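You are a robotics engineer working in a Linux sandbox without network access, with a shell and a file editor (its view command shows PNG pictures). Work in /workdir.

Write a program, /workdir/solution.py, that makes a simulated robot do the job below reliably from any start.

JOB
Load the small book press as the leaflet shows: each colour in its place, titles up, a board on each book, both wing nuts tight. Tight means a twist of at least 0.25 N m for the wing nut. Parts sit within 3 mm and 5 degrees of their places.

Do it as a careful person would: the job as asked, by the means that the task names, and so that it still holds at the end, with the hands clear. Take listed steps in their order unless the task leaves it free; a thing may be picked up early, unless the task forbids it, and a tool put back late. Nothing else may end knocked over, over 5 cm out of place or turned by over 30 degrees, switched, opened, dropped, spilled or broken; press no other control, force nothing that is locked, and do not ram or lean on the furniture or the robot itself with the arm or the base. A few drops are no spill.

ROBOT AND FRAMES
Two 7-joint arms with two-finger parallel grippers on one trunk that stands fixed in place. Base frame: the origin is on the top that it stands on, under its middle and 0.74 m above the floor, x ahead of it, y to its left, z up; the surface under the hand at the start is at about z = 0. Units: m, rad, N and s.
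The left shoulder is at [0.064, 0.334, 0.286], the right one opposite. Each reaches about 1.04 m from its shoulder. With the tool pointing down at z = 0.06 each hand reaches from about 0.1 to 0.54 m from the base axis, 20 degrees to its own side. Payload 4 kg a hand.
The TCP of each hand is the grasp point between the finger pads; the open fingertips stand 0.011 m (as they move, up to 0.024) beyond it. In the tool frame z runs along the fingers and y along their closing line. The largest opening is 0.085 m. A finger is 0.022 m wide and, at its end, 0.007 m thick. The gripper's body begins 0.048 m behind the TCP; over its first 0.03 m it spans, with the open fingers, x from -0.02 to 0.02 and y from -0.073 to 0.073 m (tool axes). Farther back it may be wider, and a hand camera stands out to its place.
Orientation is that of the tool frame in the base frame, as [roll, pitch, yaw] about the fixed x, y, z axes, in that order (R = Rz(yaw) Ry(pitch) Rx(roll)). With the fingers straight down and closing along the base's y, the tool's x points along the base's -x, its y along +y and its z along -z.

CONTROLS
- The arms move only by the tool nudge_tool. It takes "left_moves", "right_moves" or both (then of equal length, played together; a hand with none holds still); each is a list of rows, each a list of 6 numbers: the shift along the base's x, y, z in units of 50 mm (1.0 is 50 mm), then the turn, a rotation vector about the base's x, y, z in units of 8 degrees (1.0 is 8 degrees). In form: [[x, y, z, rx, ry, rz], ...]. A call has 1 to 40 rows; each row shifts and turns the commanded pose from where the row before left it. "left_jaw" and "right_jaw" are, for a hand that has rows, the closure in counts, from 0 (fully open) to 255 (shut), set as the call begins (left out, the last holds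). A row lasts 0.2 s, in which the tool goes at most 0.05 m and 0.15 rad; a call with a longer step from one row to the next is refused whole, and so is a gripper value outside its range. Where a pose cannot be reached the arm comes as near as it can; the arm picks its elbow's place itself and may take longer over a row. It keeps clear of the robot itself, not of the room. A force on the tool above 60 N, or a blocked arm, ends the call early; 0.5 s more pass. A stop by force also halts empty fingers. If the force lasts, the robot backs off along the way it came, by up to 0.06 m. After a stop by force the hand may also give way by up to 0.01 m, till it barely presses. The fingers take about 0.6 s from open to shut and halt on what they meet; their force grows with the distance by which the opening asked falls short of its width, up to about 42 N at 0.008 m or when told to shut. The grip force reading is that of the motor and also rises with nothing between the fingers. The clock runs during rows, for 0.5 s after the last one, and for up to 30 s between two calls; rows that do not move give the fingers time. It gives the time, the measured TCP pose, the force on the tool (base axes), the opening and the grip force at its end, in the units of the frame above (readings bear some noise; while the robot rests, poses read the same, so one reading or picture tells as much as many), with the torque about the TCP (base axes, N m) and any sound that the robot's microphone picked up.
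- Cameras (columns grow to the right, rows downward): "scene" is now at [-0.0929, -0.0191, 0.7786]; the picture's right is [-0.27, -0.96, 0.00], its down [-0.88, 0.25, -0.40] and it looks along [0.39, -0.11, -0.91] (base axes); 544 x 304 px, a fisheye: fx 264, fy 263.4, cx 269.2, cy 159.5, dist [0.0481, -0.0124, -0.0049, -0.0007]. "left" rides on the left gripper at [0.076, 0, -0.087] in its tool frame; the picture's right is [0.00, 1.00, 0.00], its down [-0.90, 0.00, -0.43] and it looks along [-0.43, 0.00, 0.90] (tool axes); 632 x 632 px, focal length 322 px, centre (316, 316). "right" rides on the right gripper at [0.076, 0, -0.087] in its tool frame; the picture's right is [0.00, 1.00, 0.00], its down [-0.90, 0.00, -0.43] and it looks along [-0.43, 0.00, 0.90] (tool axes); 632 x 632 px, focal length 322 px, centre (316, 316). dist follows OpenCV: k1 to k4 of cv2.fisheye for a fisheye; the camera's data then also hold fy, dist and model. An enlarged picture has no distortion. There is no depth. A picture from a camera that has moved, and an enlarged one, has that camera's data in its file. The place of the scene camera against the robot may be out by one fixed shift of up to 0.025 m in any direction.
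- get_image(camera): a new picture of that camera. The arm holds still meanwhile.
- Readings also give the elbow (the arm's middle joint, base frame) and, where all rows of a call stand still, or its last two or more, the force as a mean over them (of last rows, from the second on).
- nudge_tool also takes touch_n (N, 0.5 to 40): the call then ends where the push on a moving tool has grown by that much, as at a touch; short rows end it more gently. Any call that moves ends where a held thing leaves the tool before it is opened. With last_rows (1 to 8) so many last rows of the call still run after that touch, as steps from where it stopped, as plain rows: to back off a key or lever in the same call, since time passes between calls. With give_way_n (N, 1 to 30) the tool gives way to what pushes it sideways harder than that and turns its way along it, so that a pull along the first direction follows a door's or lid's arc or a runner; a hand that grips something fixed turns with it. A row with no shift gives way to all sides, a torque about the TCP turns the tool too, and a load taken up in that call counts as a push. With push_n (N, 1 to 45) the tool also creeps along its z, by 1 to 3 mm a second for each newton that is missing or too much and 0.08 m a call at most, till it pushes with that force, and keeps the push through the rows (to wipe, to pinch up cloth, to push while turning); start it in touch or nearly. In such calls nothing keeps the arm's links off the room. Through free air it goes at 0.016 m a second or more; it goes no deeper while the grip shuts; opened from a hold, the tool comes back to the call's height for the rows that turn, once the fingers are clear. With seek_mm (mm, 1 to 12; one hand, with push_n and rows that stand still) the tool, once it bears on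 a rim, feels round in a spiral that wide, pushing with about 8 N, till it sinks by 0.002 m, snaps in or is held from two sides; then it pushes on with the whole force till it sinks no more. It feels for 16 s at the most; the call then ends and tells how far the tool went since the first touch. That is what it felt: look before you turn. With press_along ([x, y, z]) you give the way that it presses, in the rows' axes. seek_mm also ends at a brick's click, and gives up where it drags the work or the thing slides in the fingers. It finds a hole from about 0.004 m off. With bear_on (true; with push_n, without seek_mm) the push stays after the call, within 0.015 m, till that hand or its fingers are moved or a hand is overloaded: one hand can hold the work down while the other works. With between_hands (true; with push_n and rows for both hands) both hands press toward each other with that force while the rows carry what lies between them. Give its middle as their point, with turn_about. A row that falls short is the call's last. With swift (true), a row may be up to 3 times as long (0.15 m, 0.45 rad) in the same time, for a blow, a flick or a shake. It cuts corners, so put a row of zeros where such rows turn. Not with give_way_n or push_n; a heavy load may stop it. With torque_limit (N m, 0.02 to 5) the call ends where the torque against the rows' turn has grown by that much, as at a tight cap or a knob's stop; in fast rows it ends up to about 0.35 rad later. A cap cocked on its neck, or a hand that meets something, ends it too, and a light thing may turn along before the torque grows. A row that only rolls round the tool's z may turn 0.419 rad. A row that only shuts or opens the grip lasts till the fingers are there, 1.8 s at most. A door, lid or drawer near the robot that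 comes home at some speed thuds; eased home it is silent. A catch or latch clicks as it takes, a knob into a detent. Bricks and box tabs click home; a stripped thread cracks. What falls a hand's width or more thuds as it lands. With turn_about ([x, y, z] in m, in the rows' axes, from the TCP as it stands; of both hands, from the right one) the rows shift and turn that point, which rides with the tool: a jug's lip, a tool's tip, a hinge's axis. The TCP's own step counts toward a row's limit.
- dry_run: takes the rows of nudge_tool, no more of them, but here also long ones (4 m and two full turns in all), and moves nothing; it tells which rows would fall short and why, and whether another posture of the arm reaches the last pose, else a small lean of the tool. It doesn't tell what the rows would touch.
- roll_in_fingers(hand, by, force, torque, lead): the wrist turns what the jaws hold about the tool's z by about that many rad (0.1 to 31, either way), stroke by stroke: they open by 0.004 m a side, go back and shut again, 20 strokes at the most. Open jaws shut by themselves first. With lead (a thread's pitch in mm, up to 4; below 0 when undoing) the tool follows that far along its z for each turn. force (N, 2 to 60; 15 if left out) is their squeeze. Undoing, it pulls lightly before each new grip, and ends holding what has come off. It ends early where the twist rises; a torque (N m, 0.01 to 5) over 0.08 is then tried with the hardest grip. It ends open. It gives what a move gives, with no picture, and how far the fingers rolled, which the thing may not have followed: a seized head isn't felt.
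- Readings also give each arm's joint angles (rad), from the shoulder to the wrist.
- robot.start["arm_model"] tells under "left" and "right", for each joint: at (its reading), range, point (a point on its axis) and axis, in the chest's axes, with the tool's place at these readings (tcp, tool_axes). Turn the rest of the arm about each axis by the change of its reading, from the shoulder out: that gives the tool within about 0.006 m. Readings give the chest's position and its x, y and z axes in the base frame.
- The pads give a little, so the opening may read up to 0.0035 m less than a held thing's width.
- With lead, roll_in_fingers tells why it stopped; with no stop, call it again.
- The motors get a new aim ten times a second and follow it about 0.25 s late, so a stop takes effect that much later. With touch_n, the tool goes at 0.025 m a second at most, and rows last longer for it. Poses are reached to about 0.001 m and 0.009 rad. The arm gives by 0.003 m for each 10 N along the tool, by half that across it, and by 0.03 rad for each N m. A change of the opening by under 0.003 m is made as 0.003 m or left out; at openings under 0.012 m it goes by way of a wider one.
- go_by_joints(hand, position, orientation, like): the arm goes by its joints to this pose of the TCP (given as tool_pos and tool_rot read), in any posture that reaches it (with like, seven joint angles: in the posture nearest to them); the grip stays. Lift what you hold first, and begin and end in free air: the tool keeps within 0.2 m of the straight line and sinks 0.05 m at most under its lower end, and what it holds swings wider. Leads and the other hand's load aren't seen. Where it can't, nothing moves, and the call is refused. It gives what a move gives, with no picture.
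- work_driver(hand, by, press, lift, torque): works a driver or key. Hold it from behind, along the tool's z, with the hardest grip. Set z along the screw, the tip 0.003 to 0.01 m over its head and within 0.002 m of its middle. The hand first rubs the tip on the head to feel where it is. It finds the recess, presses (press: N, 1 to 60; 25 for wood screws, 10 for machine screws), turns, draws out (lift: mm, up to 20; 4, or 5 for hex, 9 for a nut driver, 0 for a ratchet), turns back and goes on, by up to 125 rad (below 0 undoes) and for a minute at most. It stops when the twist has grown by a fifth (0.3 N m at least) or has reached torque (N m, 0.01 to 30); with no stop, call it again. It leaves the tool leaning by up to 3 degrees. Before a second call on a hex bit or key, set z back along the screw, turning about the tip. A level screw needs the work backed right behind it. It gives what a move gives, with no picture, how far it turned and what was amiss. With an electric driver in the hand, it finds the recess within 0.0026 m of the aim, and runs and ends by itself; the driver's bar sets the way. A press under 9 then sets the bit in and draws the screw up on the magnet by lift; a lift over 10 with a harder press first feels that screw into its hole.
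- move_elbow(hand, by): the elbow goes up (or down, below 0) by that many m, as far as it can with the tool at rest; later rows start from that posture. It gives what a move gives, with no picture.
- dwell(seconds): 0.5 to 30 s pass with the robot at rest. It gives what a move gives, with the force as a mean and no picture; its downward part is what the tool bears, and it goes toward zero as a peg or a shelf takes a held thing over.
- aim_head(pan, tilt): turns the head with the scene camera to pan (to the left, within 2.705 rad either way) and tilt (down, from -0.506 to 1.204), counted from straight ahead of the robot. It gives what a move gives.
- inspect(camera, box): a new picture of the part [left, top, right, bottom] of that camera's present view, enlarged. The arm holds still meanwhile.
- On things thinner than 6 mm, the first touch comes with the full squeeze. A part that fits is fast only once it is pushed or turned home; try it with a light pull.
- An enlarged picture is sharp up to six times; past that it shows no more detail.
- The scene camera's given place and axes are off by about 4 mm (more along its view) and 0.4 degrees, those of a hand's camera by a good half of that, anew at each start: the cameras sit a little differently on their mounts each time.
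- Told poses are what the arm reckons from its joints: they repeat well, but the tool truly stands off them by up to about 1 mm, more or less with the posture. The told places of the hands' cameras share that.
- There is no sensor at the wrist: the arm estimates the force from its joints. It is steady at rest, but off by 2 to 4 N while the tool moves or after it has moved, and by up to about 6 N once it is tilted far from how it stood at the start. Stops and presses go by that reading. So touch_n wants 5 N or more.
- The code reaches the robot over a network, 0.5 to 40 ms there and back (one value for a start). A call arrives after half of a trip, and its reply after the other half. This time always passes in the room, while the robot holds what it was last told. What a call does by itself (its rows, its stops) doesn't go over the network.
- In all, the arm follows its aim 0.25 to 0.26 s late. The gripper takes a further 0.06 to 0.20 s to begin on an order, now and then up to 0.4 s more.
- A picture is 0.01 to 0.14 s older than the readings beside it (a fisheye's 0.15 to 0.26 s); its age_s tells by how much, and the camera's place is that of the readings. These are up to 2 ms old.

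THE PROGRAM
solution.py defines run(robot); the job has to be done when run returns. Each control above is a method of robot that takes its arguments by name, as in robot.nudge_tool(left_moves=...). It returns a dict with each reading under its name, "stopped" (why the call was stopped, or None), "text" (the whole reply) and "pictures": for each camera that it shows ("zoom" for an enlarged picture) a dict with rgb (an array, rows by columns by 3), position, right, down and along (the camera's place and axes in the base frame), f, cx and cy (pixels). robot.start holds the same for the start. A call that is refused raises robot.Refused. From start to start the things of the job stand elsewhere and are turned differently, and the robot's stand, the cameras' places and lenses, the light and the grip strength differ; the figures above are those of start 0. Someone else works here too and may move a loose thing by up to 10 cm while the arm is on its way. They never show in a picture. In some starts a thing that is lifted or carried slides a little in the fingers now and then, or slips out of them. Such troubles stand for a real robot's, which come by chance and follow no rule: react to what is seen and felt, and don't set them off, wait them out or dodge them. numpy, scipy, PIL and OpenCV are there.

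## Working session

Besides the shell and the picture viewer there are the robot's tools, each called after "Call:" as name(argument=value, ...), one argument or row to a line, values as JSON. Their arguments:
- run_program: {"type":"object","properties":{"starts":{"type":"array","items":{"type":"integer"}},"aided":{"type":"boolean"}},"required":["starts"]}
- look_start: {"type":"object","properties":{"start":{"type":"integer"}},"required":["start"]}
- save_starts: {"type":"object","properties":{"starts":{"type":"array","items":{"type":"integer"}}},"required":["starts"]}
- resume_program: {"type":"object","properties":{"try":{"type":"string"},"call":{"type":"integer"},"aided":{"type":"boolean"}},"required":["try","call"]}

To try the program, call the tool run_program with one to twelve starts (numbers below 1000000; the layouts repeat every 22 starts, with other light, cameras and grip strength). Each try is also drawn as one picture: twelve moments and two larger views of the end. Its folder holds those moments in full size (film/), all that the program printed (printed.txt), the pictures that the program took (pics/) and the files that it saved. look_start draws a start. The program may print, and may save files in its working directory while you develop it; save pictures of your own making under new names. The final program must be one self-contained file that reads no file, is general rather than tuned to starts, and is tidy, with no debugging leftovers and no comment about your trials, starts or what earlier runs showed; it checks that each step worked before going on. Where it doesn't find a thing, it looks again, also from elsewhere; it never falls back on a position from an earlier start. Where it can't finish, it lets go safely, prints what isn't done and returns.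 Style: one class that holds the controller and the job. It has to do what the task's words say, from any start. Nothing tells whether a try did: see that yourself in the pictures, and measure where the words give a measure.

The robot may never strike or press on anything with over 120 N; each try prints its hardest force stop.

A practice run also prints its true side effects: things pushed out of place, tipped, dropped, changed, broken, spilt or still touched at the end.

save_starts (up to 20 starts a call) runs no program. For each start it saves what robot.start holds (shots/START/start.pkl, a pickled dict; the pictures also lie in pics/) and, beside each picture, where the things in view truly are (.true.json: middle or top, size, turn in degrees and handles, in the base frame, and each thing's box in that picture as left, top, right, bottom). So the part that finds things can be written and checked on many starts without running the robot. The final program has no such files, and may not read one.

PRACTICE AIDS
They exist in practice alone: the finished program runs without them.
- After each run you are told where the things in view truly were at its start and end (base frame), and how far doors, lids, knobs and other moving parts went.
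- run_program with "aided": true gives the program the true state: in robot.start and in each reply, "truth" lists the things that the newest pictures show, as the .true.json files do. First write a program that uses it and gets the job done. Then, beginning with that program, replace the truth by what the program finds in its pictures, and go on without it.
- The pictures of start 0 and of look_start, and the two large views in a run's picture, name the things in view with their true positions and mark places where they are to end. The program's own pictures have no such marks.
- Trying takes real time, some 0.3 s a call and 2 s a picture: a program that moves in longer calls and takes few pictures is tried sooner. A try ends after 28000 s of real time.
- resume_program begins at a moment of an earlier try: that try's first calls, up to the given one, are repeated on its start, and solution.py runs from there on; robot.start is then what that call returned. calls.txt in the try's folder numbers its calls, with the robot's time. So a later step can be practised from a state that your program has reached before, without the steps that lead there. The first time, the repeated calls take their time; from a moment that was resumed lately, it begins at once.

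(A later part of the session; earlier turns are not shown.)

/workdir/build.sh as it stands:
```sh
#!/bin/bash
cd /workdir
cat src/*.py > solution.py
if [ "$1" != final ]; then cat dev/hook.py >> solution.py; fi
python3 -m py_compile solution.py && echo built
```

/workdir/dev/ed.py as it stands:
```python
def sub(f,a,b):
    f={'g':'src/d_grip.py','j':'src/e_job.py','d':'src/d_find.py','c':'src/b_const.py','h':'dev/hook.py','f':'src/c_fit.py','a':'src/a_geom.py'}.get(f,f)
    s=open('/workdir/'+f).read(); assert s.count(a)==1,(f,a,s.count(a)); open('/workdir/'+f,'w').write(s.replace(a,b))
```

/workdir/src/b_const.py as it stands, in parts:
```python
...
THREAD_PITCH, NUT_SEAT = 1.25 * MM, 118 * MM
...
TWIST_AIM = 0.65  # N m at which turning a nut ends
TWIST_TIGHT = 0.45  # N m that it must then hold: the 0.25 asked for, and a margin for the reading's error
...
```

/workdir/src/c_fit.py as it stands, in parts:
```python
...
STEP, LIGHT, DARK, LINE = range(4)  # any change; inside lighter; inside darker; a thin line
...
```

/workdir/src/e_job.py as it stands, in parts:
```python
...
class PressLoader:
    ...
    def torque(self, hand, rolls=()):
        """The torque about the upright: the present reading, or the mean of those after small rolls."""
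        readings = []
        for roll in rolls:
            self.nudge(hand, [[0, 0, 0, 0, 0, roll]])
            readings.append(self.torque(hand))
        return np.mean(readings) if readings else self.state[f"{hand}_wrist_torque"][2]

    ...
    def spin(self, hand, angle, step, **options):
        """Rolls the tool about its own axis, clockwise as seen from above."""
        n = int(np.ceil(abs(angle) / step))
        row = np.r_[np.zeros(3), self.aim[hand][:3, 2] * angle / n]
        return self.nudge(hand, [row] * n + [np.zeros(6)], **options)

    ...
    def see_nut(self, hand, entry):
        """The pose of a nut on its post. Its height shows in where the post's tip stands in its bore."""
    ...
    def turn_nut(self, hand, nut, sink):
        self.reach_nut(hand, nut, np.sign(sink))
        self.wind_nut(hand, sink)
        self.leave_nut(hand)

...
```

```bash
cd /workdir && python3 - <<'E'
import sys; sys.path.insert(0,'dev')
from ed import sub
sub('f','STEP, LIGHT, DARK, LINE = range(4)  # any change; inside lighter; inside darker; a thin line','STEP, LIGHT, LINE = range(3)  # any change; inside lighter; a thin line')
sub('f','''    response = np.select([kind == STEP, kind == LIGHT, kind == DARK],
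                         [np.sqrt((change ** 2).mean(-1)), change.mean(-1), -change.mean(-1)], ridge - 0.01)
''','''    response = np.select([kind == STEP, kind == LIGHT], [np.sqrt((change ** 2).mean(-1)), change.mean(-1)], ridge - 0.01)
''')
sub('j','''        for entry in nuts:
            self.turn_nut(hand, self.see_nut(hand, entry), -2 * THREAD_PITCH)
''','''        for entry, turns in zip(nuts * 2, (0.4, 2, 1.6)):
            self.turn_nut(hand, self.see_nut(hand, entry), -turns * THREAD_PITCH)
''')
sub('j','''        for _ in range(6):
            if (twist := self.torque(hand) - idle) < TWIST_AIM:
                self.spin(hand, 0.06 if twist < TWIST_AIM / 3 else 0.03, 0.06)
''','''        for _ in range(5):
            if (twist := self.torque(hand) - idle) < TWIST_TIGHT + 0.1:
                self.spin(hand, 0.06 if twist < TWIST_TIGHT / 2 else 0.03, 0.06)
''')
sub('c','TWIST_AIM = 0.65','TWIST_AIM = 0.75')
sub('j','else 4 * TWIST_AIM','else 3 * TWIST_AIM')
E
./build.sh; grep -n "rows\[:, 6\]\|\[:, 6" src/*.py | head
```

```text
built
src/c_fit.py:87:    kind = rows[:, 6:7]
```

Call:
run_program(
  starts=[120,121,122,123,124,125,126,127,128,129,130,131],
)

```text
start 120: the program ran to its end; ended at 1333 s after 763 calls; force stops 0; side effects: none; picture: runs/070_start120/film.png
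truly, at the start (base frame, m): small book press middle [0.375, -0.13, 0.066], turned -101.0 degrees; miniature book middle [0.37, 0.17, 0.011], turned -88.0 degrees; pressing board middle [0.256, -0.332, 0.009], turned -95.0 degrees; miniature book middle [0.272, 0.252, 0.011], turned -93.0 degrees; pressing board middle [0.252, -0.414, 0.009], turned -92.0 degrees; miniature book middle [0.272, 0.088, 0.011], turned -89.0 degrees; pressing board middle [0.248, -0.496, 0.009], turned -90.0 degrees; miniature book middle [0.37, 0.088, 0.011], turned -88.0 degrees; pressing board middle [0.353, -0.337, 0.009], turned -95.0 degrees; miniature book middle [0.272, 0.17, 0.011], turned -93.0 degrees; pressing board middle [0.35, -0.419, 0.009], turned -92.0 degrees; miniature book middle [0.37, 0.252, 0.011], turned -89.0 degrees; pressing board middle [0.346, -0.501, 0.009], turned -90.0 degrees; press beam middle [0.432, -0.423, 0.013], turned -93.0 degrees; steel collar middle [0.45, 0.195, 0.009], turned -90.0 degrees; steel collar middle [0.45, 0.145, 0.009], turned -90.0 degrees
truly, at the end (base frame, m): small book press middle [0.375, -0.13, 0.066], turned -101.0 degrees; miniature book middle [0.382, -0.09, 0.029], turned -100.0 degrees; pressing board middle [0.368, -0.173, 0.04], turned -101.0 degrees; miniature book middle [0.368, -0.171, 0.029], turned -101.0 degrees; pressing board middle [0.368, -0.171, 0.086], turned -101.0 degrees; miniature book middle [0.383, -0.089, 0.052], turned -101.0 degrees; pressing board middle [0.383, -0.09, 0.04], turned -101.0 degrees; miniature book middle [0.368, -0.172, 0.052], turned -101.0 degrees; pressing board middle [0.384, -0.089, 0.063], turned -101.0 degrees; miniature book middle [0.382, -0.09, 0.075], turned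 -101.0 degrees; pressing board middle [0.383, -0.089, 0.086], turned -101.0 degrees; miniature book middle [0.367, -0.172, 0.075], turned -101.0 degrees; pressing board middle [0.368, -0.173, 0.063], turned -101.0 degrees; press beam middle [0.375, -0.13, 0.099], turned 79.0 degrees; steel collar middle [0.356, -0.231, 0.113], turned -131.0 degrees; wing nut middle [0.394, -0.03, 0.129], turned 118.0 degrees
[42] survey 4s 17 least merit 0.70
[156] Setback: the yellow is not where it was seen.
[168] hunt yellow [0.389 0.088] 18s [([0.36, 0.169, 0.004], 1, 0.91)]
[763] The press is loaded and both wing nuts are tight.
g3.3@167 | g2.8@79 | g0.6@145 | g-0.1@149 | T0.42 | g-0.8@28 | T0.52 | g-0.1@114 | T0.43 | g-0.5@119 | T0.75 | g-0.6@108 | T0.37 | g-0.5@119 | T0.51 | g-0.2@99 | T0.68 | boa -0.7,0.6/0.1/1.00 | boa -0.7,1.1/0.3/1.00 least confirms []
calls 763 cpu 47

start 121: the program ran to its end; ended at 1177 s after 635 calls; force stops 0; side effects: none; picture: runs/070_start121/film.png
truly, at the start (base frame, m): small book press middle [0.339, -0.132, 0.066], turned 28.0 degrees; miniature book middle [0.349, 0.156, 0.011], turned -87.0 degrees; pressing board middle [0.253, -0.31, 0.009], turned -95.0 degrees; miniature book middle [0.25, 0.237, 0.011], turned -92.0 degrees; pressing board middle [0.249, -0.392, 0.009], turned -92.0 degrees; miniature book middle [0.252, 0.073, 0.011], turned -88.0 degrees; pressing board middle [0.245, -0.474, 0.009], turned -90.0 degrees; miniature book middle [0.35, 0.074, 0.011], turned -87.0 degrees; pressing board middle [0.351, -0.315, 0.009], turned -95.0 degrees; miniature book middle [0.251, 0.155, 0.011], turned -92.0 degrees; pressing board middle [0.347, -0.396, 0.009], turned -92.0 degrees; miniature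 book middle [0.348, 0.238, 0.011], turned -88.0 degrees; pressing board middle [0.343, -0.478, 0.009], turned -90.0 degrees; press beam middle [0.43, -0.4, 0.013], turned -93.0 degrees; steel collar middle [0.429, 0.182, 0.009], turned -89.0 degrees; steel collar middle [0.429, 0.132, 0.009], turned -89.0 degrees
truly, at the end (base frame, m): small book press middle [0.339, -0.131, 0.066], turned 28.0 degrees; miniature book middle [0.302, -0.151, 0.029], turned 28.0 degrees; pressing board middle [0.376, -0.111, 0.086], turned 28.0 degrees; miniature book middle [0.377, -0.112, 0.029], turned 28.0 degrees; pressing board middle [0.302, -0.151, 0.063], turned 28.0 degrees; miniature book middle [0.302, -0.151, 0.052], turned 28.0 degrees; pressing board middle [0.302, -0.151, 0.086], turned 28.0 degrees; miniature book middle [0.377, -0.112, 0.052], turned 28.0 degrees; pressing board middle [0.376, -0.111, 0.063], turned 28.0 degrees; miniature book middle [0.301, -0.15, 0.075], turned 27.0 degrees; pressing board middle [0.376, -0.112, 0.04], turned 28.0 degrees; miniature book middle [0.377, -0.111, 0.075], turned 28.0 degrees; pressing board middle [0.302, -0.151, 0.04], turned 28.0 degrees; press beam middle [0.338, -0.131, 0.1], turned 28.0 degrees; steel collar middle [0.429, -0.085, 0.113], turned -122.0 degrees; steel collar middle [0.248, -0.179, 0.113], turned -122.0 degrees
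[42] survey 4s 17 least merit 0.84
[635] The press is loaded and both wing nuts are tight.
g3.3@118 | g2.8@113 | g0.7@93 | g0.2@1 | T0.66 | g-0.3@144 | T0.57 | boa -0.8,-0.4/0.4/1.00 | boa 0.7,0.1/0.3/1.00 least confirms [(0.73, 'boa', 281)]
calls 635 cpu 40

start 122: the program ran to its end; ended at 1165 s after 651 calls; force stops 0; side effects: none; picture: runs/070_start122/film.png
truly, at the start (base frame, m): small book press middle [0.322, -0.137, 0.066], turned -144.0 degrees; miniature book middle [0.352, 0.161, 0.011], turned -89.0 degrees; pressing board middle [0.272, -0.328, 0.009], turned -92.0 degrees; miniature book middle [0.256, 0.245, 0.011], turned -94.0 degrees; pressing board middle [0.272, -0.41, 0.009], turned -89.0 degrees; miniature book middle [0.253, 0.081, 0.011], turned -90.0 degrees; pressing board middle [0.272, -0.492, 0.009], turned -87.0 degrees; miniature book middle [0.351, 0.079, 0.011], turned -89.0 degrees; pressing board middle [0.37, -0.328, 0.009], turned -92.0 degrees; miniature book middle [0.254, 0.163, 0.011], turned -94.0 degrees; pressing board middle [0.37, -0.41, 0.009], turned -89.0 degrees; miniature book middle [0.354, 0.243, 0.011], turned -90.0 degrees; pressing board middle [0.37, -0.492, 0.009], turned -87.0 degrees; press beam middle [0.453, -0.41, 0.013], turned -90.0 degrees; steel collar middle [0.433, 0.184, 0.009], turned -91.0 degrees; steel collar middle [0.432, 0.134, 0.009], turned -91.0 degrees
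truly, at the end (base frame, m): small book press middle [0.321, -0.137, 0.066], turned -144.0 degrees; miniature book middle [0.356, -0.112, 0.029], turned -145.0 degrees; pressing board middle [0.287, -0.161, 0.04], turned 35.0 degrees; pressing board middle [0.356, -0.112, 0.086], turned 35.0 degrees; miniature book middle [0.356, -0.112, 0.052], turned -145.0 degrees; pressing board middle [0.287, -0.162, 0.086], turned 36.0 degrees; miniature book middle [0.288, -0.161, 0.052], turned -144.0 degrees; pressing board middle [0.355, -0.112, 0.04], turned 36.0 degrees; miniature book middle [0.357, -0.113, 0.075], turned -145.0 degrees; pressing board middle [0.355, -0.112, 0.063], turned 35.0 degrees; miniature book middle [0.287, -0.162, 0.075], turned -145.0 degrees; pressing board middle [0.287, -0.161, 0.063], turned 36.0 degrees; press beam middle [0.322, -0.138, 0.099], turned 36.0 degrees; steel collar middle [0.239, -0.197, 0.113], turned -146.0 degrees; steel collar middle [0.405, -0.078, 0.113], turned -116.0 degrees; wing nut middle [0.404, -0.078, 0.13], turned 177.0 degrees
[42] survey 5s 17 least merit 0.80
[651] The press is loaded and both wing nuts are tight.
boa 0.2,-1.4/0.0/1.00 | g3.3@125 | g2.8@125 | g0.7@95 | g-0.3@3 | T0.84 | g-0.2@2 | T0.73 | boa -0.9,0.3/0.4/1.00 | boa 1.8,0.7/0.2/1.00 least confirms []
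calls 651 cpu 46

start 123: the program ran to its end; ended at 1234 s after 673 calls; force stops 0; side effects: none; picture: runs/070_start123/film.png
truly, at the start (base frame, m): small book press middle [0.375, -0.134, 0.066], turned -86.0 degrees; miniature book middle [0.356, 0.157, 0.011], turned -86.0 degrees; pressing board middle [0.26, -0.333, 0.009], turned -96.0 degrees; miniature book middle [0.255, 0.235, 0.011], turned -91.0 degrees; pressing board middle [0.255, -0.415, 0.009], turned -93.0 degrees; miniature book middle [0.261, 0.071, 0.011], turned -87.0 degrees; pressing board middle [0.249, -0.497, 0.009], turned -91.0 degrees; miniature book middle [0.359, 0.075, 0.011], turned -86.0 degrees; pressing board middle [0.358, -0.34, 0.009], turned -96.0 degrees; miniature book middle [0.258, 0.153, 0.011], turned -91.0 degrees; pressing board middle [0.353, -0.421, 0.009], turned -93.0 degrees; miniature book middle [0.353, 0.239, 0.011], turned -87.0 degrees; pressing board middle [0.347, -0.503, 0.009], turned -91.0 degrees; press beam middle [0.435, -0.427, 0.013], turned -94.0 degrees; steel collar middle [0.435, 0.184, 0.009], turned -88.0 degrees; steel collar middle [0.437, 0.134, 0.009], turned -88.0 degrees
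truly, at the end (base frame, m): small book press middle [0.375, -0.134, 0.066], turned -86.0 degrees; miniature book middle [0.372, -0.092, 0.029], turned -87.0 degrees; pressing board middle [0.372, -0.092, 0.086], turned -87.0 degrees; miniature book middle [0.376, -0.176, 0.029], turned -87.0 degrees; pressing board middle [0.377, -0.176, 0.086], turned -87.0 degrees; miniature book middle [0.372, -0.092, 0.052], turned -86.0 degrees; pressing board middle [0.377, -0.176, 0.063], turned -86.0 degrees; miniature book middle [0.378, -0.176, 0.052], turned -87.0 degrees; pressing board middle [0.373, -0.092, 0.04], turned -87.0 degrees; miniature book middle [0.372, -0.092, 0.075], turned -87.0 degrees; pressing board middle [0.373, -0.092, 0.063], turned -87.0 degrees; miniature book middle [0.377, -0.175, 0.075], turned -87.0 degrees; pressing board middle [0.378, -0.177, 0.04], turned -87.0 degrees; press beam middle [0.375, -0.134, 0.1], turned 94.0 degrees; steel collar middle [0.381, -0.235, 0.113], turned -114.0 degrees; wing nut middle [0.368, -0.032, 0.13], turned 136.0 degrees
[43] survey 5s 17 least merit 0.69
[317] Setback: the right hand did not get to its aim (stopped in row 7 (right hanasured one).
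[335] clutter 3059
[335] hunt beam [ 0.434 -0.435] 6s [([0.45, -0.431, 0.008], 6, 1.0)]
[673] The press is loaded and both wing nuts are tight.
blu -1.2,-1.1/0.3/0.99 | blu 0.6,-1.2/0.2/0.73 | gre -1.8,0.1/0.2/1.00 | col 1.3,1.2/0.0/0.77 | g3.3@97 | g2.8@98 | g0.7@76 | g-0.6@162 | T0.55 | g-0.3@136 | T0.77 | boa 0.7,0.7/0.3/1.00 | boa 0.4,0.3/0.3/1.00 least confirms []
calls 673 cpu 40

start 124: the program ran to its end; ended at 1148 s after 635 calls; force stops 0; side effects: none; picture: runs/070_start124/film.png
truly, at the start (base frame, m): small book press middle [0.311, -0.128, 0.066], turned -30.0 degrees; miniature book middle [0.361, 0.161, 0.011], turned -91.0 degrees; pressing board middle [0.26, -0.322, 0.009], turned -97.0 degrees; miniature book middle [0.267, 0.247, 0.011], turned -96.0 degrees; pressing board middle [0.254, -0.404, 0.009], turned -94.0 degrees; miniature book middle [0.26, 0.084, 0.011], turned -92.0 degrees; pressing board middle [0.247, -0.486, 0.009], turned -92.0 degrees; miniature book middle [0.357, 0.079, 0.011], turned -91.0 degrees; pressing board middle [0.358, -0.331, 0.009], turned -97.0 degrees; miniature book middle [0.263, 0.165, 0.011], turned -96.0 degrees; pressing board middle [0.351, -0.412, 0.009], turned -94.0 degrees; miniature book middle [0.365, 0.243, 0.011], turned -92.0 degrees; pressing board middle [0.344, -0.494, 0.009], turned -92.0 degrees; press beam middle [0.434, -0.419, 0.013], turned -95.0 degrees; steel collar middle [0.442, 0.182, 0.009], turned -93.0 degrees; steel collar middle [0.44, 0.132, 0.009], turned -93.0 degrees
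truly, at the end (base frame, m): small book press middle [0.311, -0.128, 0.066], turned -30.0 degrees; miniature book middle [0.274, -0.107, 0.029], turned -30.0 degrees; pressing board middle [0.347, -0.148, 0.063], turned -30.0 degrees; miniature book middle [0.347, -0.148, 0.029], turned -30.0 degrees; pressing board middle [0.274, -0.107, 0.086], turned -29.0 degrees; miniature book middle [0.274, -0.108, 0.052], turned -29.0 degrees; pressing board middle [0.347, -0.148, 0.086], turned -29.0 degrees; miniature book middle [0.347, -0.149, 0.052], turned -29.0 degrees; pressing board middle [0.275, -0.107, 0.04], turned -30.0 degrees; miniature book middle [0.274, -0.108, 0.075], turned -29.0 degrees; pressing board middle [0.347, -0.148, 0.04], turned -29.0 degrees; miniature book middle [0.347, -0.149, 0.075], turned -30.0 degrees; pressing board middle [0.274, -0.107, 0.063], turned -29.0 degrees; press beam middle [0.31, -0.127, 0.1], turned -30.0 degrees; steel collar middle [0.399, -0.179, 0.113], turned -123.0 degrees; wing nut middle [0.222, -0.078, 0.13], turned 179.0 degrees
[42] survey 5s 17 least merit 0.78
[635] The press is loaded and both wing nuts are tight.
g2.9@148 | g2.6@150 | g1.0@50 | g-0.4@86 | T0.50 | g-1.1@6 | T0.77 | boa 0.1,-0.0/0.7/1.00 | boa -0.1,0.5/0.8/1.00 least confirms []
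calls 635 cpu 34

start 125: the program ran to its end; ended at 1619 s after 888 calls; force stops 0; side effects: none; picture: runs/070_start125/film.png
truly, at the start (base frame, m): small book press middle [0.329, -0.069, 0.066], turned 25.0 degrees; miniature book middle [0.351, 0.202, 0.011], turned -88.0 degrees; pressing board middle [0.26, -0.281, 0.009], turned -95.0 degrees; miniature book middle [0.254, 0.284, 0.011], turned -93.0 degrees; pressing board middle [0.256, -0.363, 0.009], turned -92.0 degrees; miniature book middle [0.253, 0.12, 0.011], turned -89.0 degrees; pressing board middle [0.252, -0.445, 0.009], turned -90.0 degrees; miniature book middle [0.351, 0.12, 0.011], turned -88.0 degrees; pressing board middle [0.358, -0.286, 0.009], turned -95.0 degrees; miniature book middle [0.253, 0.202, 0.011], turned -93.0 degrees; pressing board middle [0.354, -0.368, 0.009], turned -92.0 degrees; miniature book middle [0.352, 0.284, 0.011], turned -89.0 degrees; pressing board middle [0.35, -0.45, 0.009], turned -90.0 degrees; press beam middle [0.437, -0.372, 0.013], turned -93.0 degrees; steel collar middle [0.432, 0.226, 0.009], turned -90.0 degrees; steel collar middle [0.431, 0.176, 0.009], turned -90.0 degrees
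truly, at the end (base frame, m): small book press middle [0.329, -0.069, 0.066], turned 25.0 degrees; miniature book middle [0.292, -0.088, 0.029], turned 25.0 degrees; pressing board middle [0.367, -0.052, 0.063], turned 25.0 degrees; pressing board middle [0.367, -0.051, 0.086], turned 25.0 degrees; miniature book middle [0.291, -0.087, 0.052], turned 24.0 degrees; pressing board middle [0.292, -0.086, 0.086], turned 23.0 degrees; miniature book middle [0.369, -0.052, 0.052], turned 25.0 degrees; pressing board middle [0.291, -0.088, 0.04], turned 25.0 degrees; miniature book middle [0.291, -0.086, 0.075], turned 24.0 degrees; pressing board middle [0.291, -0.088, 0.063], turned 25.0 degrees; miniature book middle [0.368, -0.052, 0.075], turned 25.0 degrees; pressing board middle [0.368, -0.051, 0.04], turned 25.0 degrees; press beam middle [0.329, -0.069, 0.1], turned 25.0 degrees; steel collar middle [0.421, -0.025, 0.113], turned -95.0 degrees; steel collar middle [0.236, -0.112, 0.113], turned -125.0 degrees; wing nut middle [0.422, -0.026, 0.13], turned -49.0 degrees
[43] survey 5s 17 least merit 0.82
[326] Setback: the beam does not lie on both stacks.
[670] Setback: a board under the beam is out of its place.
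[888] The press is loaded and both wing nuts are tight.
yel 1.5,-0.6/0.1/0.93 | boa -1.2,-0.5/0.4/1.00 | g3.2@111 | g2.8@114 | g0.6@98 | g-0.0@171 | T0.57 | g-0.3@171 | T0.86 | boa -0.1,-0.7/0.5/1.00 | boa -2.5,-0.6/0.4/1.00 | g-0.3@110 | g-0.3@139 | g-0.5@68 | boa 0.7,-0.3/0.9/1.00 | boa -1.8,-0.7/0.3/1.00 | boa 0.5,-0.6/1.1/1.00 | boa -0.1,0.2/0.4/1.00 | g1.9@104 | g2.2@134 | g0.6@106 | g-0.2@0 | T0.60 | g-0.4@9 | T1.09 | boa 1.0,-0.2/1.7/0.97 | boa -0.1,0.5/0.0/1.00 least confirms []
calls 888 cpu 60

start 126: the program ran to its end; ended at 1197 s after 659 calls; force stops 0; side effects: none; picture: runs/070_start126/film.png
truly, at the start (base frame, m): small book press middle [0.372, -0.116, 0.066], turned -85.0 degrees; miniature book middle [0.37, 0.17, 0.011], turned -88.0 degrees; pressing board middle [0.255, -0.332, 0.009], turned -93.0 degrees; miniature book middle [0.272, 0.252, 0.011], turned -93.0 degrees; pressing board middle [0.253, -0.414, 0.009], turned -90.0 degrees; miniature book middle [0.272, 0.088, 0.011], turned -89.0 degrees; pressing board middle [0.251, -0.496, 0.009], turned -88.0 degrees; miniature book middle [0.37, 0.088, 0.011], turned -88.0 degrees; pressing board middle [0.353, -0.334, 0.009], turned -93.0 degrees; miniature book middle [0.272, 0.17, 0.011], turned -93.0 degrees; pressing board middle [0.351, -0.416, 0.009], turned -90.0 degrees; miniature book middle [0.37, 0.252, 0.011], turned -89.0 degrees; pressing board middle [0.349, -0.498, 0.009], turned -88.0 degrees; press beam middle [0.434, -0.418, 0.013], turned -91.0 degrees; steel collar middle [0.45, 0.195, 0.009], turned -90.0 degrees; steel collar middle [0.45, 0.145, 0.009], turned -90.0 degrees
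truly, at the end (base frame, m): small book press middle [0.372, -0.115, 0.066], turned -85.0 degrees; miniature book middle [0.369, -0.074, 0.029], turned -85.0 degrees; pressing board middle [0.369, -0.074, 0.086], turned -84.0 degrees; miniature book middle [0.376, -0.157, 0.029], turned -85.0 degrees; pressing board middle [0.369, -0.074, 0.04], turned -85.0 degrees; miniature book middle [0.369, -0.074, 0.052], turned -85.0 degrees; pressing board middle [0.376, -0.156, 0.086], turned -85.0 degrees; miniature book middle [0.377, -0.157, 0.052], turned -85.0 degrees; pressing board middle [0.377, -0.158, 0.063], turned -85.0 degrees; miniature book middle [0.369, -0.073, 0.075], turned -85.0 degrees; pressing board middle [0.369, -0.073, 0.063], turned -85.0 degrees; miniature book middle [0.376, -0.158, 0.075], turned -85.0 degrees; pressing board middle [0.376, -0.157, 0.04], turned -85.0 degrees; press beam middle [0.372, -0.116, 0.1], turned 95.0 degrees; steel collar middle [0.381, -0.218, 0.113], turned -115.0 degrees; wing nut middle [0.382, -0.217, 0.129], turned -136.0 degrees
[43] survey 5s 17 least merit 0.75
[178] Setback: the board is not where it was seen.
[190] hunt board [ 0.37  -0.416] 7s [([0.261, -0.422, 0.005], 0, 0.85)]
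[659] The press is loaded and both wing nuts are tight.
g3.3@98 | g2.8@98 | g0.6@80 | g-0.3@151 | T0.65 | g-0.3@148 | T0.87 | boa 0.1,1.0/0.3/1.00 | boa -0.7,0.1/0.2/1.00 least confirms []
calls 659 cpu 43

start 127: the program ran to its end; ended at 1730 s after 938 calls; force stops 0; side effects: none; picture: runs/070_start127/film.png
truly, at the start (base frame, m): small book press middle [0.353, -0.144, 0.066], turned -173.0 degrees; miniature book middle [0.35, 0.162, 0.011], turned -87.0 degrees; pressing board middle [0.258, -0.329, 0.009], turned -92.0 degrees; miniature book middle [0.251, 0.243, 0.011], turned -92.0 degrees; pressing board middle [0.258, -0.411, 0.009], turned -89.0 degrees; miniature book middle [0.253, 0.079, 0.011], turned -88.0 degrees; pressing board middle [0.259, -0.493, 0.009], turned -87.0 degrees; miniature book middle [0.351, 0.081, 0.011], turned -87.0 degrees; pressing board middle [0.356, -0.328, 0.009], turned -92.0 degrees; miniature book middle [0.252, 0.161, 0.011], turned -92.0 degrees; pressing board middle [0.356, -0.41, 0.009], turned -89.0 degrees; miniature book middle [0.349, 0.244, 0.011], turned -88.0 degrees; pressing board middle [0.357, -0.492, 0.009], turned -87.0 degrees; press beam middle [0.439, -0.41, 0.013], turned -90.0 degrees; steel collar middle [0.43, 0.189, 0.009], turned -89.0 degrees; steel collar middle [0.431, 0.139, 0.009], turned -89.0 degrees
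truly, at the end (base frame, m): small book press middle [0.354, -0.145, 0.066], turned -174.0 degrees; miniature book middle [0.395, -0.14, 0.029], turned -174.0 degrees; pressing board middle [0.396, -0.14, 0.063], turned 6.0 degrees; pressing board middle [0.312, -0.15, 0.063], turned 6.0 degrees; miniature book middle [0.396, -0.141, 0.052], turned -174.0 degrees; pressing board middle [0.395, -0.14, 0.086], turned 6.0 degrees; miniature book middle [0.313, -0.149, 0.052], turned -175.0 degrees; pressing board middle [0.312, -0.15, 0.04], turned 6.0 degrees; miniature book middle [0.396, -0.14, 0.075], turned -174.0 degrees; pressing board middle [0.396, -0.141, 0.04], turned 6.0 degrees; miniature book middle [0.314, -0.149, 0.075], turned -174.0 degrees; pressing board middle [0.313, -0.149, 0.086], turned 6.0 degrees; press beam middle [0.352, -0.145, 0.099], turned 6.0 degrees; steel collar middle [0.454, -0.135, 0.113], turned -113.0 degrees; steel collar middle [0.252, -0.156, 0.113], turned -144.0 degrees; wing nut middle [0.252, -0.155, 0.129], turned 165.0 degrees
[44] survey 4s 17 least merit 0.82
[95] Setback: the right hand did not get to its aim (stopped in row 5 (right hanasured one).
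[107] hunt board [ 0.376 -0.491] 8s [([0.385, -0.49, 0.003], 1, 0.94)]
[687] Setback: a board under the beam is out of its place.
[938] The press is loaded and both wing nuts are tight.
boa -1.3,0.4/0.3/1.00 | boa 0.8,1.2/0.4/0.81 | boa -0.1,2.2/0.1/1.00 | boa 0.7,2.3/0.3/0.88 | g3.2@96 | g2.7@94 | g0.8@99 | g0.1@9 | T0.55 | g-0.2@131 | T0.55 | boa 0.8,-1.2/0.3/1.00 | boa -2.3,-1.1/0.4/1.00 | g-0.1@125 | g-0.4@35 | g0.1@82 | boa 0.2,-1.1/0.1/1.00 | boa -2.1,-1.0/0.5/0.83 | boa -1.8,-1.2/0.9/0.75 | boa 0.5,-1.0/0.2/1.00 | boa -0.1,-0.0/0.3/1.00 | g2.1@117 | g2.0@35 | g0.6@80 | g-0.3@152 | T0.44 | g-0.7@162 | T0.52 | g-0.2@28 | T0.68 | boa 0.6,0.8/0.7/1.00 | boa -1.5,-0.3/1.1/0.86 least confirms []
calls 938 cpu 56

start 128: the program ran to its end; ended at 1132 s after 647 calls; force stops 0; side effects: none; picture: runs/070_start128/film.png
truly, at the start (base frame, m): small book press middle [0.326, -0.156, 0.066], turned -164.0 degrees; miniature book middle [0.36, 0.155, 0.011], turned -89.0 degrees; pressing board middle [0.256, -0.329, 0.009], turned -89.0 degrees; miniature book middle [0.263, 0.238, 0.011], turned -94.0 degrees; pressing board middle [0.261, -0.411, 0.009], turned -86.0 degrees; miniature book middle [0.261, 0.074, 0.011], turned -90.0 degrees; pressing board middle [0.266, -0.493, 0.009], turned -84.0 degrees; miniature book middle [0.359, 0.073, 0.011], turned -89.0 degrees; pressing board middle [0.354, -0.323, 0.009], turned -89.0 degrees; miniature book middle [0.262, 0.156, 0.011], turned -94.0 degrees; pressing board middle [0.359, -0.405, 0.009], turned -86.0 degrees; miniature book middle [0.361, 0.237, 0.011], turned -90.0 degrees; pressing board middle [0.364, -0.487, 0.009], turned -84.0 degrees; press beam middle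 [0.441, -0.4, 0.013], turned -87.0 degrees; steel collar middle [0.44, 0.18, 0.009], turned -91.0 degrees; steel collar middle [0.44, 0.13, 0.009], turned -91.0 degrees
truly, at the end (base frame, m): small book press middle [0.326, -0.155, 0.066], turned -164.0 degrees; miniature book middle [0.367, -0.144, 0.029], turned -164.0 degrees; pressing board middle [0.286, -0.165, 0.086], turned 16.0 degrees; pressing board middle [0.366, -0.143, 0.04], turned 15.0 degrees; miniature book middle [0.368, -0.145, 0.052], turned -164.0 degrees; pressing board middle [0.285, -0.166, 0.063], turned 15.0 degrees; miniature book middle [0.286, -0.166, 0.052], turned -165.0 degrees; pressing board middle [0.366, -0.143, 0.086], turned 16.0 degrees; miniature book middle [0.367, -0.144, 0.074], turned -164.0 degrees; pressing board middle [0.366, -0.144, 0.063], turned 15.0 degrees; miniature book middle [0.286, -0.166, 0.075], turned -164.0 degrees; pressing board middle [0.286, -0.166, 0.04], turned 15.0 degrees; press beam middle [0.327, -0.154, 0.099], turned 16.0 degrees; steel collar middle [0.228, -0.182, 0.113], turned -135.0 degrees; wing nut middle [0.228, -0.183, 0.13], turned -33.0 degrees; book tray middle [0.345, 0.156, 0.005], turned -91.0 degrees
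[54] survey 5s 17 least merit 0.60
[647] The press is loaded and both wing nuts are tight.
gre -0.6,1.2/0.5/1.00 | g3.3@106 | g2.6@105 | g0.6@66 | g0.1@33 | T0.59 | g-0.4@130 | T0.98 | boa 0.2,-2.1/0.8/1.00 | boa -0.4,-0.3/0.5/1.00 least confirms [(0.72, 'nut', 457)]
calls 647 cpu 32

start 129: the program ran to its end; ended at 1185 s after 624 calls; force stops 0; side effects: none; picture: runs/070_start129/film.png
truly, at the start (base frame, m): small book press middle [0.351, -0.144, 0.066], turned 177.0 degrees; miniature book middle [0.354, 0.151, 0.011], turned -86.0 degrees; pressing board middle [0.264, -0.324, 0.009], turned -98.0 degrees; miniature book middle [0.253, 0.229, 0.011], turned -91.0 degrees; pressing board middle [0.255, -0.406, 0.009], turned -95.0 degrees; miniature book middle [0.259, 0.065, 0.011], turned -87.0 degrees; pressing board middle [0.246, -0.487, 0.009], turned -93.0 degrees; miniature book middle [0.357, 0.069, 0.011], turned -86.0 degrees; pressing board middle [0.361, -0.335, 0.009], turned -98.0 degrees; miniature book middle [0.256, 0.147, 0.011], turned -91.0 degrees; pressing board middle [0.352, -0.416, 0.009], turned -95.0 degrees; miniature book middle [0.35, 0.233, 0.011], turned -87.0 degrees; pressing board middle [0.343, -0.498, 0.009], turned -93.0 degrees; press beam middle [0.435, -0.426, 0.013], turned -96.0 degrees; steel collar middle [0.433, 0.179, 0.009], turned -88.0 degrees; steel collar middle [0.435, 0.129, 0.009], turned -88.0 degrees
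truly, at the end (base frame, m): small book press middle [0.351, -0.144, 0.066], turned 177.0 degrees; miniature book middle [0.394, -0.145, 0.029], turned 177.0 degrees; pressing board middle [0.393, -0.145, 0.086], turned -3.0 degrees; pressing board middle [0.309, -0.141, 0.063], turned -3.0 degrees; miniature book middle [0.394, -0.146, 0.052], turned 177.0 degrees; pressing board middle [0.308, -0.14, 0.086], turned -3.0 degrees; miniature book middle [0.31, -0.141, 0.052], turned 177.0 degrees; pressing board middle [0.394, -0.146, 0.04], turned -3.0 degrees; miniature book middle [0.395, -0.145, 0.075], turned 177.0 degrees; pressing board middle [0.309, -0.14, 0.04], turned -3.0 degrees; miniature book middle [0.31, -0.141, 0.075], turned 177.0 degrees; pressing board middle [0.393, -0.146, 0.063], turned -3.0 degrees; press beam middle [0.352, -0.143, 0.099], turned -3.0 degrees; steel collar middle [0.25, -0.139, 0.113], turned -121.0 degrees; wing nut middle [0.25, -0.138, 0.129], turned 172.0 degrees; wing nut middle [0.453, -0.149, 0.13], turned 150.0 degrees
[43] survey 4s 17 least merit 0.82
[624] The press is loaded and both wing nuts are tight.
boa 0.7,-1.6/0.3/1.00 | bla -1.3,-0.3/0.0/1.00 | g3.0@90 | g2.8@91 | g0.9@155 | g-0.2@158 | T0.64 | g-0.8@154 | T0.94 | boa 0.3,-0.4/0.0/1.00 | boa 0.9,0.7/0.3/0.66 | boa 1.0,-0.6/0.1/0.81 least confirms []
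calls 624 cpu 52

start 130: the program ran to its end; ended at 1160 s after 637 calls; force stops 0; side effects: none; picture: runs/070_start130/film.png
truly, at the start (base frame, m): small book press middle [0.299, -0.121, 0.066], turned -155.0 degrees; miniature book middle [0.37, 0.17, 0.011], turned -88.0 degrees; pressing board middle [0.266, -0.304, 0.009], turned -95.0 degrees; miniature book middle [0.272, 0.252, 0.011], turned -93.0 degrees; pressing board middle [0.261, -0.385, 0.009], turned -92.0 degrees; miniature book middle [0.272, 0.088, 0.011], turned -89.0 degrees; pressing board middle [0.257, -0.467, 0.009], turned -90.0 degrees; miniature book middle [0.37, 0.088, 0.011], turned -88.0 degrees; pressing board middle [0.363, -0.308, 0.009], turned -95.0 degrees; miniature book middle [0.272, 0.17, 0.011], turned -93.0 degrees; pressing board middle [0.359, -0.39, 0.009], turned -92.0 degrees; miniature book middle [0.37, 0.252, 0.011], turned -89.0 degrees; pressing board middle [0.355, -0.472, 0.009], turned -90.0 degrees; press beam middle [0.442, -0.395, 0.013], turned -93.0 degrees; steel collar middle [0.45, 0.195, 0.009], turned -90.0 degrees; steel collar middle [0.45, 0.145, 0.009], turned -90.0 degrees
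truly, at the end (base frame, m): small book press middle [0.299, -0.121, 0.066], turned -155.0 degrees; miniature book middle [0.337, -0.102, 0.029], turned -155.0 degrees; pressing board middle [0.337, -0.103, 0.04], turned 25.0 degrees; pressing board middle [0.338, -0.103, 0.086], turned 25.0 degrees; miniature book middle [0.337, -0.103, 0.052], turned -155.0 degrees; pressing board middle [0.26, -0.138, 0.086], turned 25.0 degrees; miniature book middle [0.261, -0.139, 0.052], turned -155.0 degrees; pressing board middle [0.337, -0.103, 0.063], turned 25.0 degrees; miniature book middle [0.338, -0.102, 0.075], turned -155.0 degrees; pressing board middle [0.26, -0.139, 0.04], turned 25.0 degrees; miniature book middle [0.262, -0.138, 0.074], turned -156.0 degrees; pressing board middle [0.26, -0.138, 0.063], turned 25.0 degrees; press beam middle [0.299, -0.121, 0.099], turned 25.0 degrees; steel collar middle [0.206, -0.163, 0.113], turned -125.0 degrees; steel collar middle [0.391, -0.079, 0.113], turned -125.0 degrees; wing nut middle [0.391, -0.078, 0.13], turned -177.0 degrees
[43] survey 4s 17 least merit 0.77
[637] The press is loaded and both wing nuts are tight.
pur -1.7,-0.1/0.1/1.00 | pur -1.3,-0.4/0.3/0.98 | col 0.5,1.3/0.0/0.88 | g2.9@112 | g3.0@113 | g1.1@18 | g-0.5@132 | T1.08 | g-0.6@11 | T0.90 | boa -1.2,0.1/0.3/1.00 | boa 0.4,-0.4/0.1/1.00 least confirms []
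calls 637 cpu 32

start 131: the program ran to its end; ended at 505 s after 282 calls; force stops 0; side effects: none; picture: runs/070_start131/film.png
truly, at the start (base frame, m): small book press middle [0.313, -0.1, 0.066], turned -162.0 degrees; miniature book middle [0.357, 0.157, 0.011], turned -85.0 degrees; pressing board middle [0.272, -0.328, 0.009], turned -92.0 degrees; miniature book middle [0.254, 0.233, 0.011], turned -90.0 degrees; pressing board middle [0.272, -0.41, 0.009], turned -89.0 degrees; miniature book middle [0.264, 0.069, 0.011], turned -86.0 degrees; pressing board middle [0.272, -0.492, 0.009], turned -87.0 degrees; miniature book middle [0.362, 0.075, 0.011], turned -85.0 degrees; pressing board middle [0.37, -0.328, 0.009], turned -92.0 degrees; miniature book middle [0.259, 0.151, 0.011], turned -90.0 degrees; pressing board middle [0.37, -0.41, 0.009], turned -89.0 degrees; miniature book middle [0.352, 0.239, 0.011], turned -86.0 degrees; pressing board middle [0.37, -0.492, 0.009], turned -87.0 degrees; press beam middle [0.453, -0.41, 0.013], turned -90.0 degrees; steel collar middle [0.435, 0.187, 0.009], turned -87.0 degrees; steel collar middle [0.438, 0.137, 0.009], turned -87.0 degrees
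truly, at the end (base frame, m): small book press middle [0.313, -0.1, 0.066], turned -162.0 degrees; miniature book middle [0.353, -0.087, 0.029], turned -162.0 degrees; pressing board middle [0.273, -0.114, 0.04], turned 18.0 degrees; pressing board middle [0.353, -0.088, 0.04], turned 18.0 degrees; miniature book middle [0.352, -0.086, 0.052], turned -162.0 degrees; pressing board middle [0.272, -0.496, 0.008], turned -89.0 degrees; miniature book middle [0.273, -0.113, 0.052], turned -162.0 degrees; pressing board middle [0.273, -0.113, 0.063], turned 18.0 degrees; miniature book middle [0.354, -0.087, 0.075], turned -162.0 degrees; pressing board middle [0.353, -0.087, 0.086], turned 18.0 degrees; miniature book middle [0.274, -0.113, 0.075], turned -162.0 degrees; pressing board middle [0.353, -0.087, 0.063], turned 18.0 degrees; press beam middle [0.453, -0.41, 0.013], turned -90.0 degrees; steel collar middle [0.435, 0.187, 0.009], turned -87.0 degrees; steel collar middle [0.438, 0.137, 0.009], turned -87.0 degrees; wing nut middle [0.432, 0.247, 0.016], turned -87.0 degrees
[43] survey 5s 17 least merit 0.82
Traceback (most recent call last):
  File "solution.py", line 1870, in run
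    _run0(_Spy(robot))
    ~~~~~^^^^^^^^^^^^^
  File "solution.py", line 1785, in run
    PressLoader(robot).run()
    ~~~~~~~~~~~~~~~~~~~~~~^^
  File "solution.py", line 1768, in run
    self.work()
    ~~~~~~~~~^^
  File "solution.py", line 1759, in work
    self.load(*self.todo[0])
    ~~~~~~~~~^^^^^^^^^^^^^^^
  File "solution.py", line 1824, in g
    return f(self, *a, **k)
  File "solution.py", line 1568, in load
    if (held := self.take(plan)) is None:
                ~~~~~~~~~^^^^^^
  File "solution.py", line 1377, in take
    self.blocked += [goal] * (short > 1.5 * MM)
                    ~~~~~~~^~~~~~~~~~~~~~~~~~~~
TypeError: can't multiply sequence by non-int of type 'numpy.bool'

 least confirms []
calls 282 cpu 30
```

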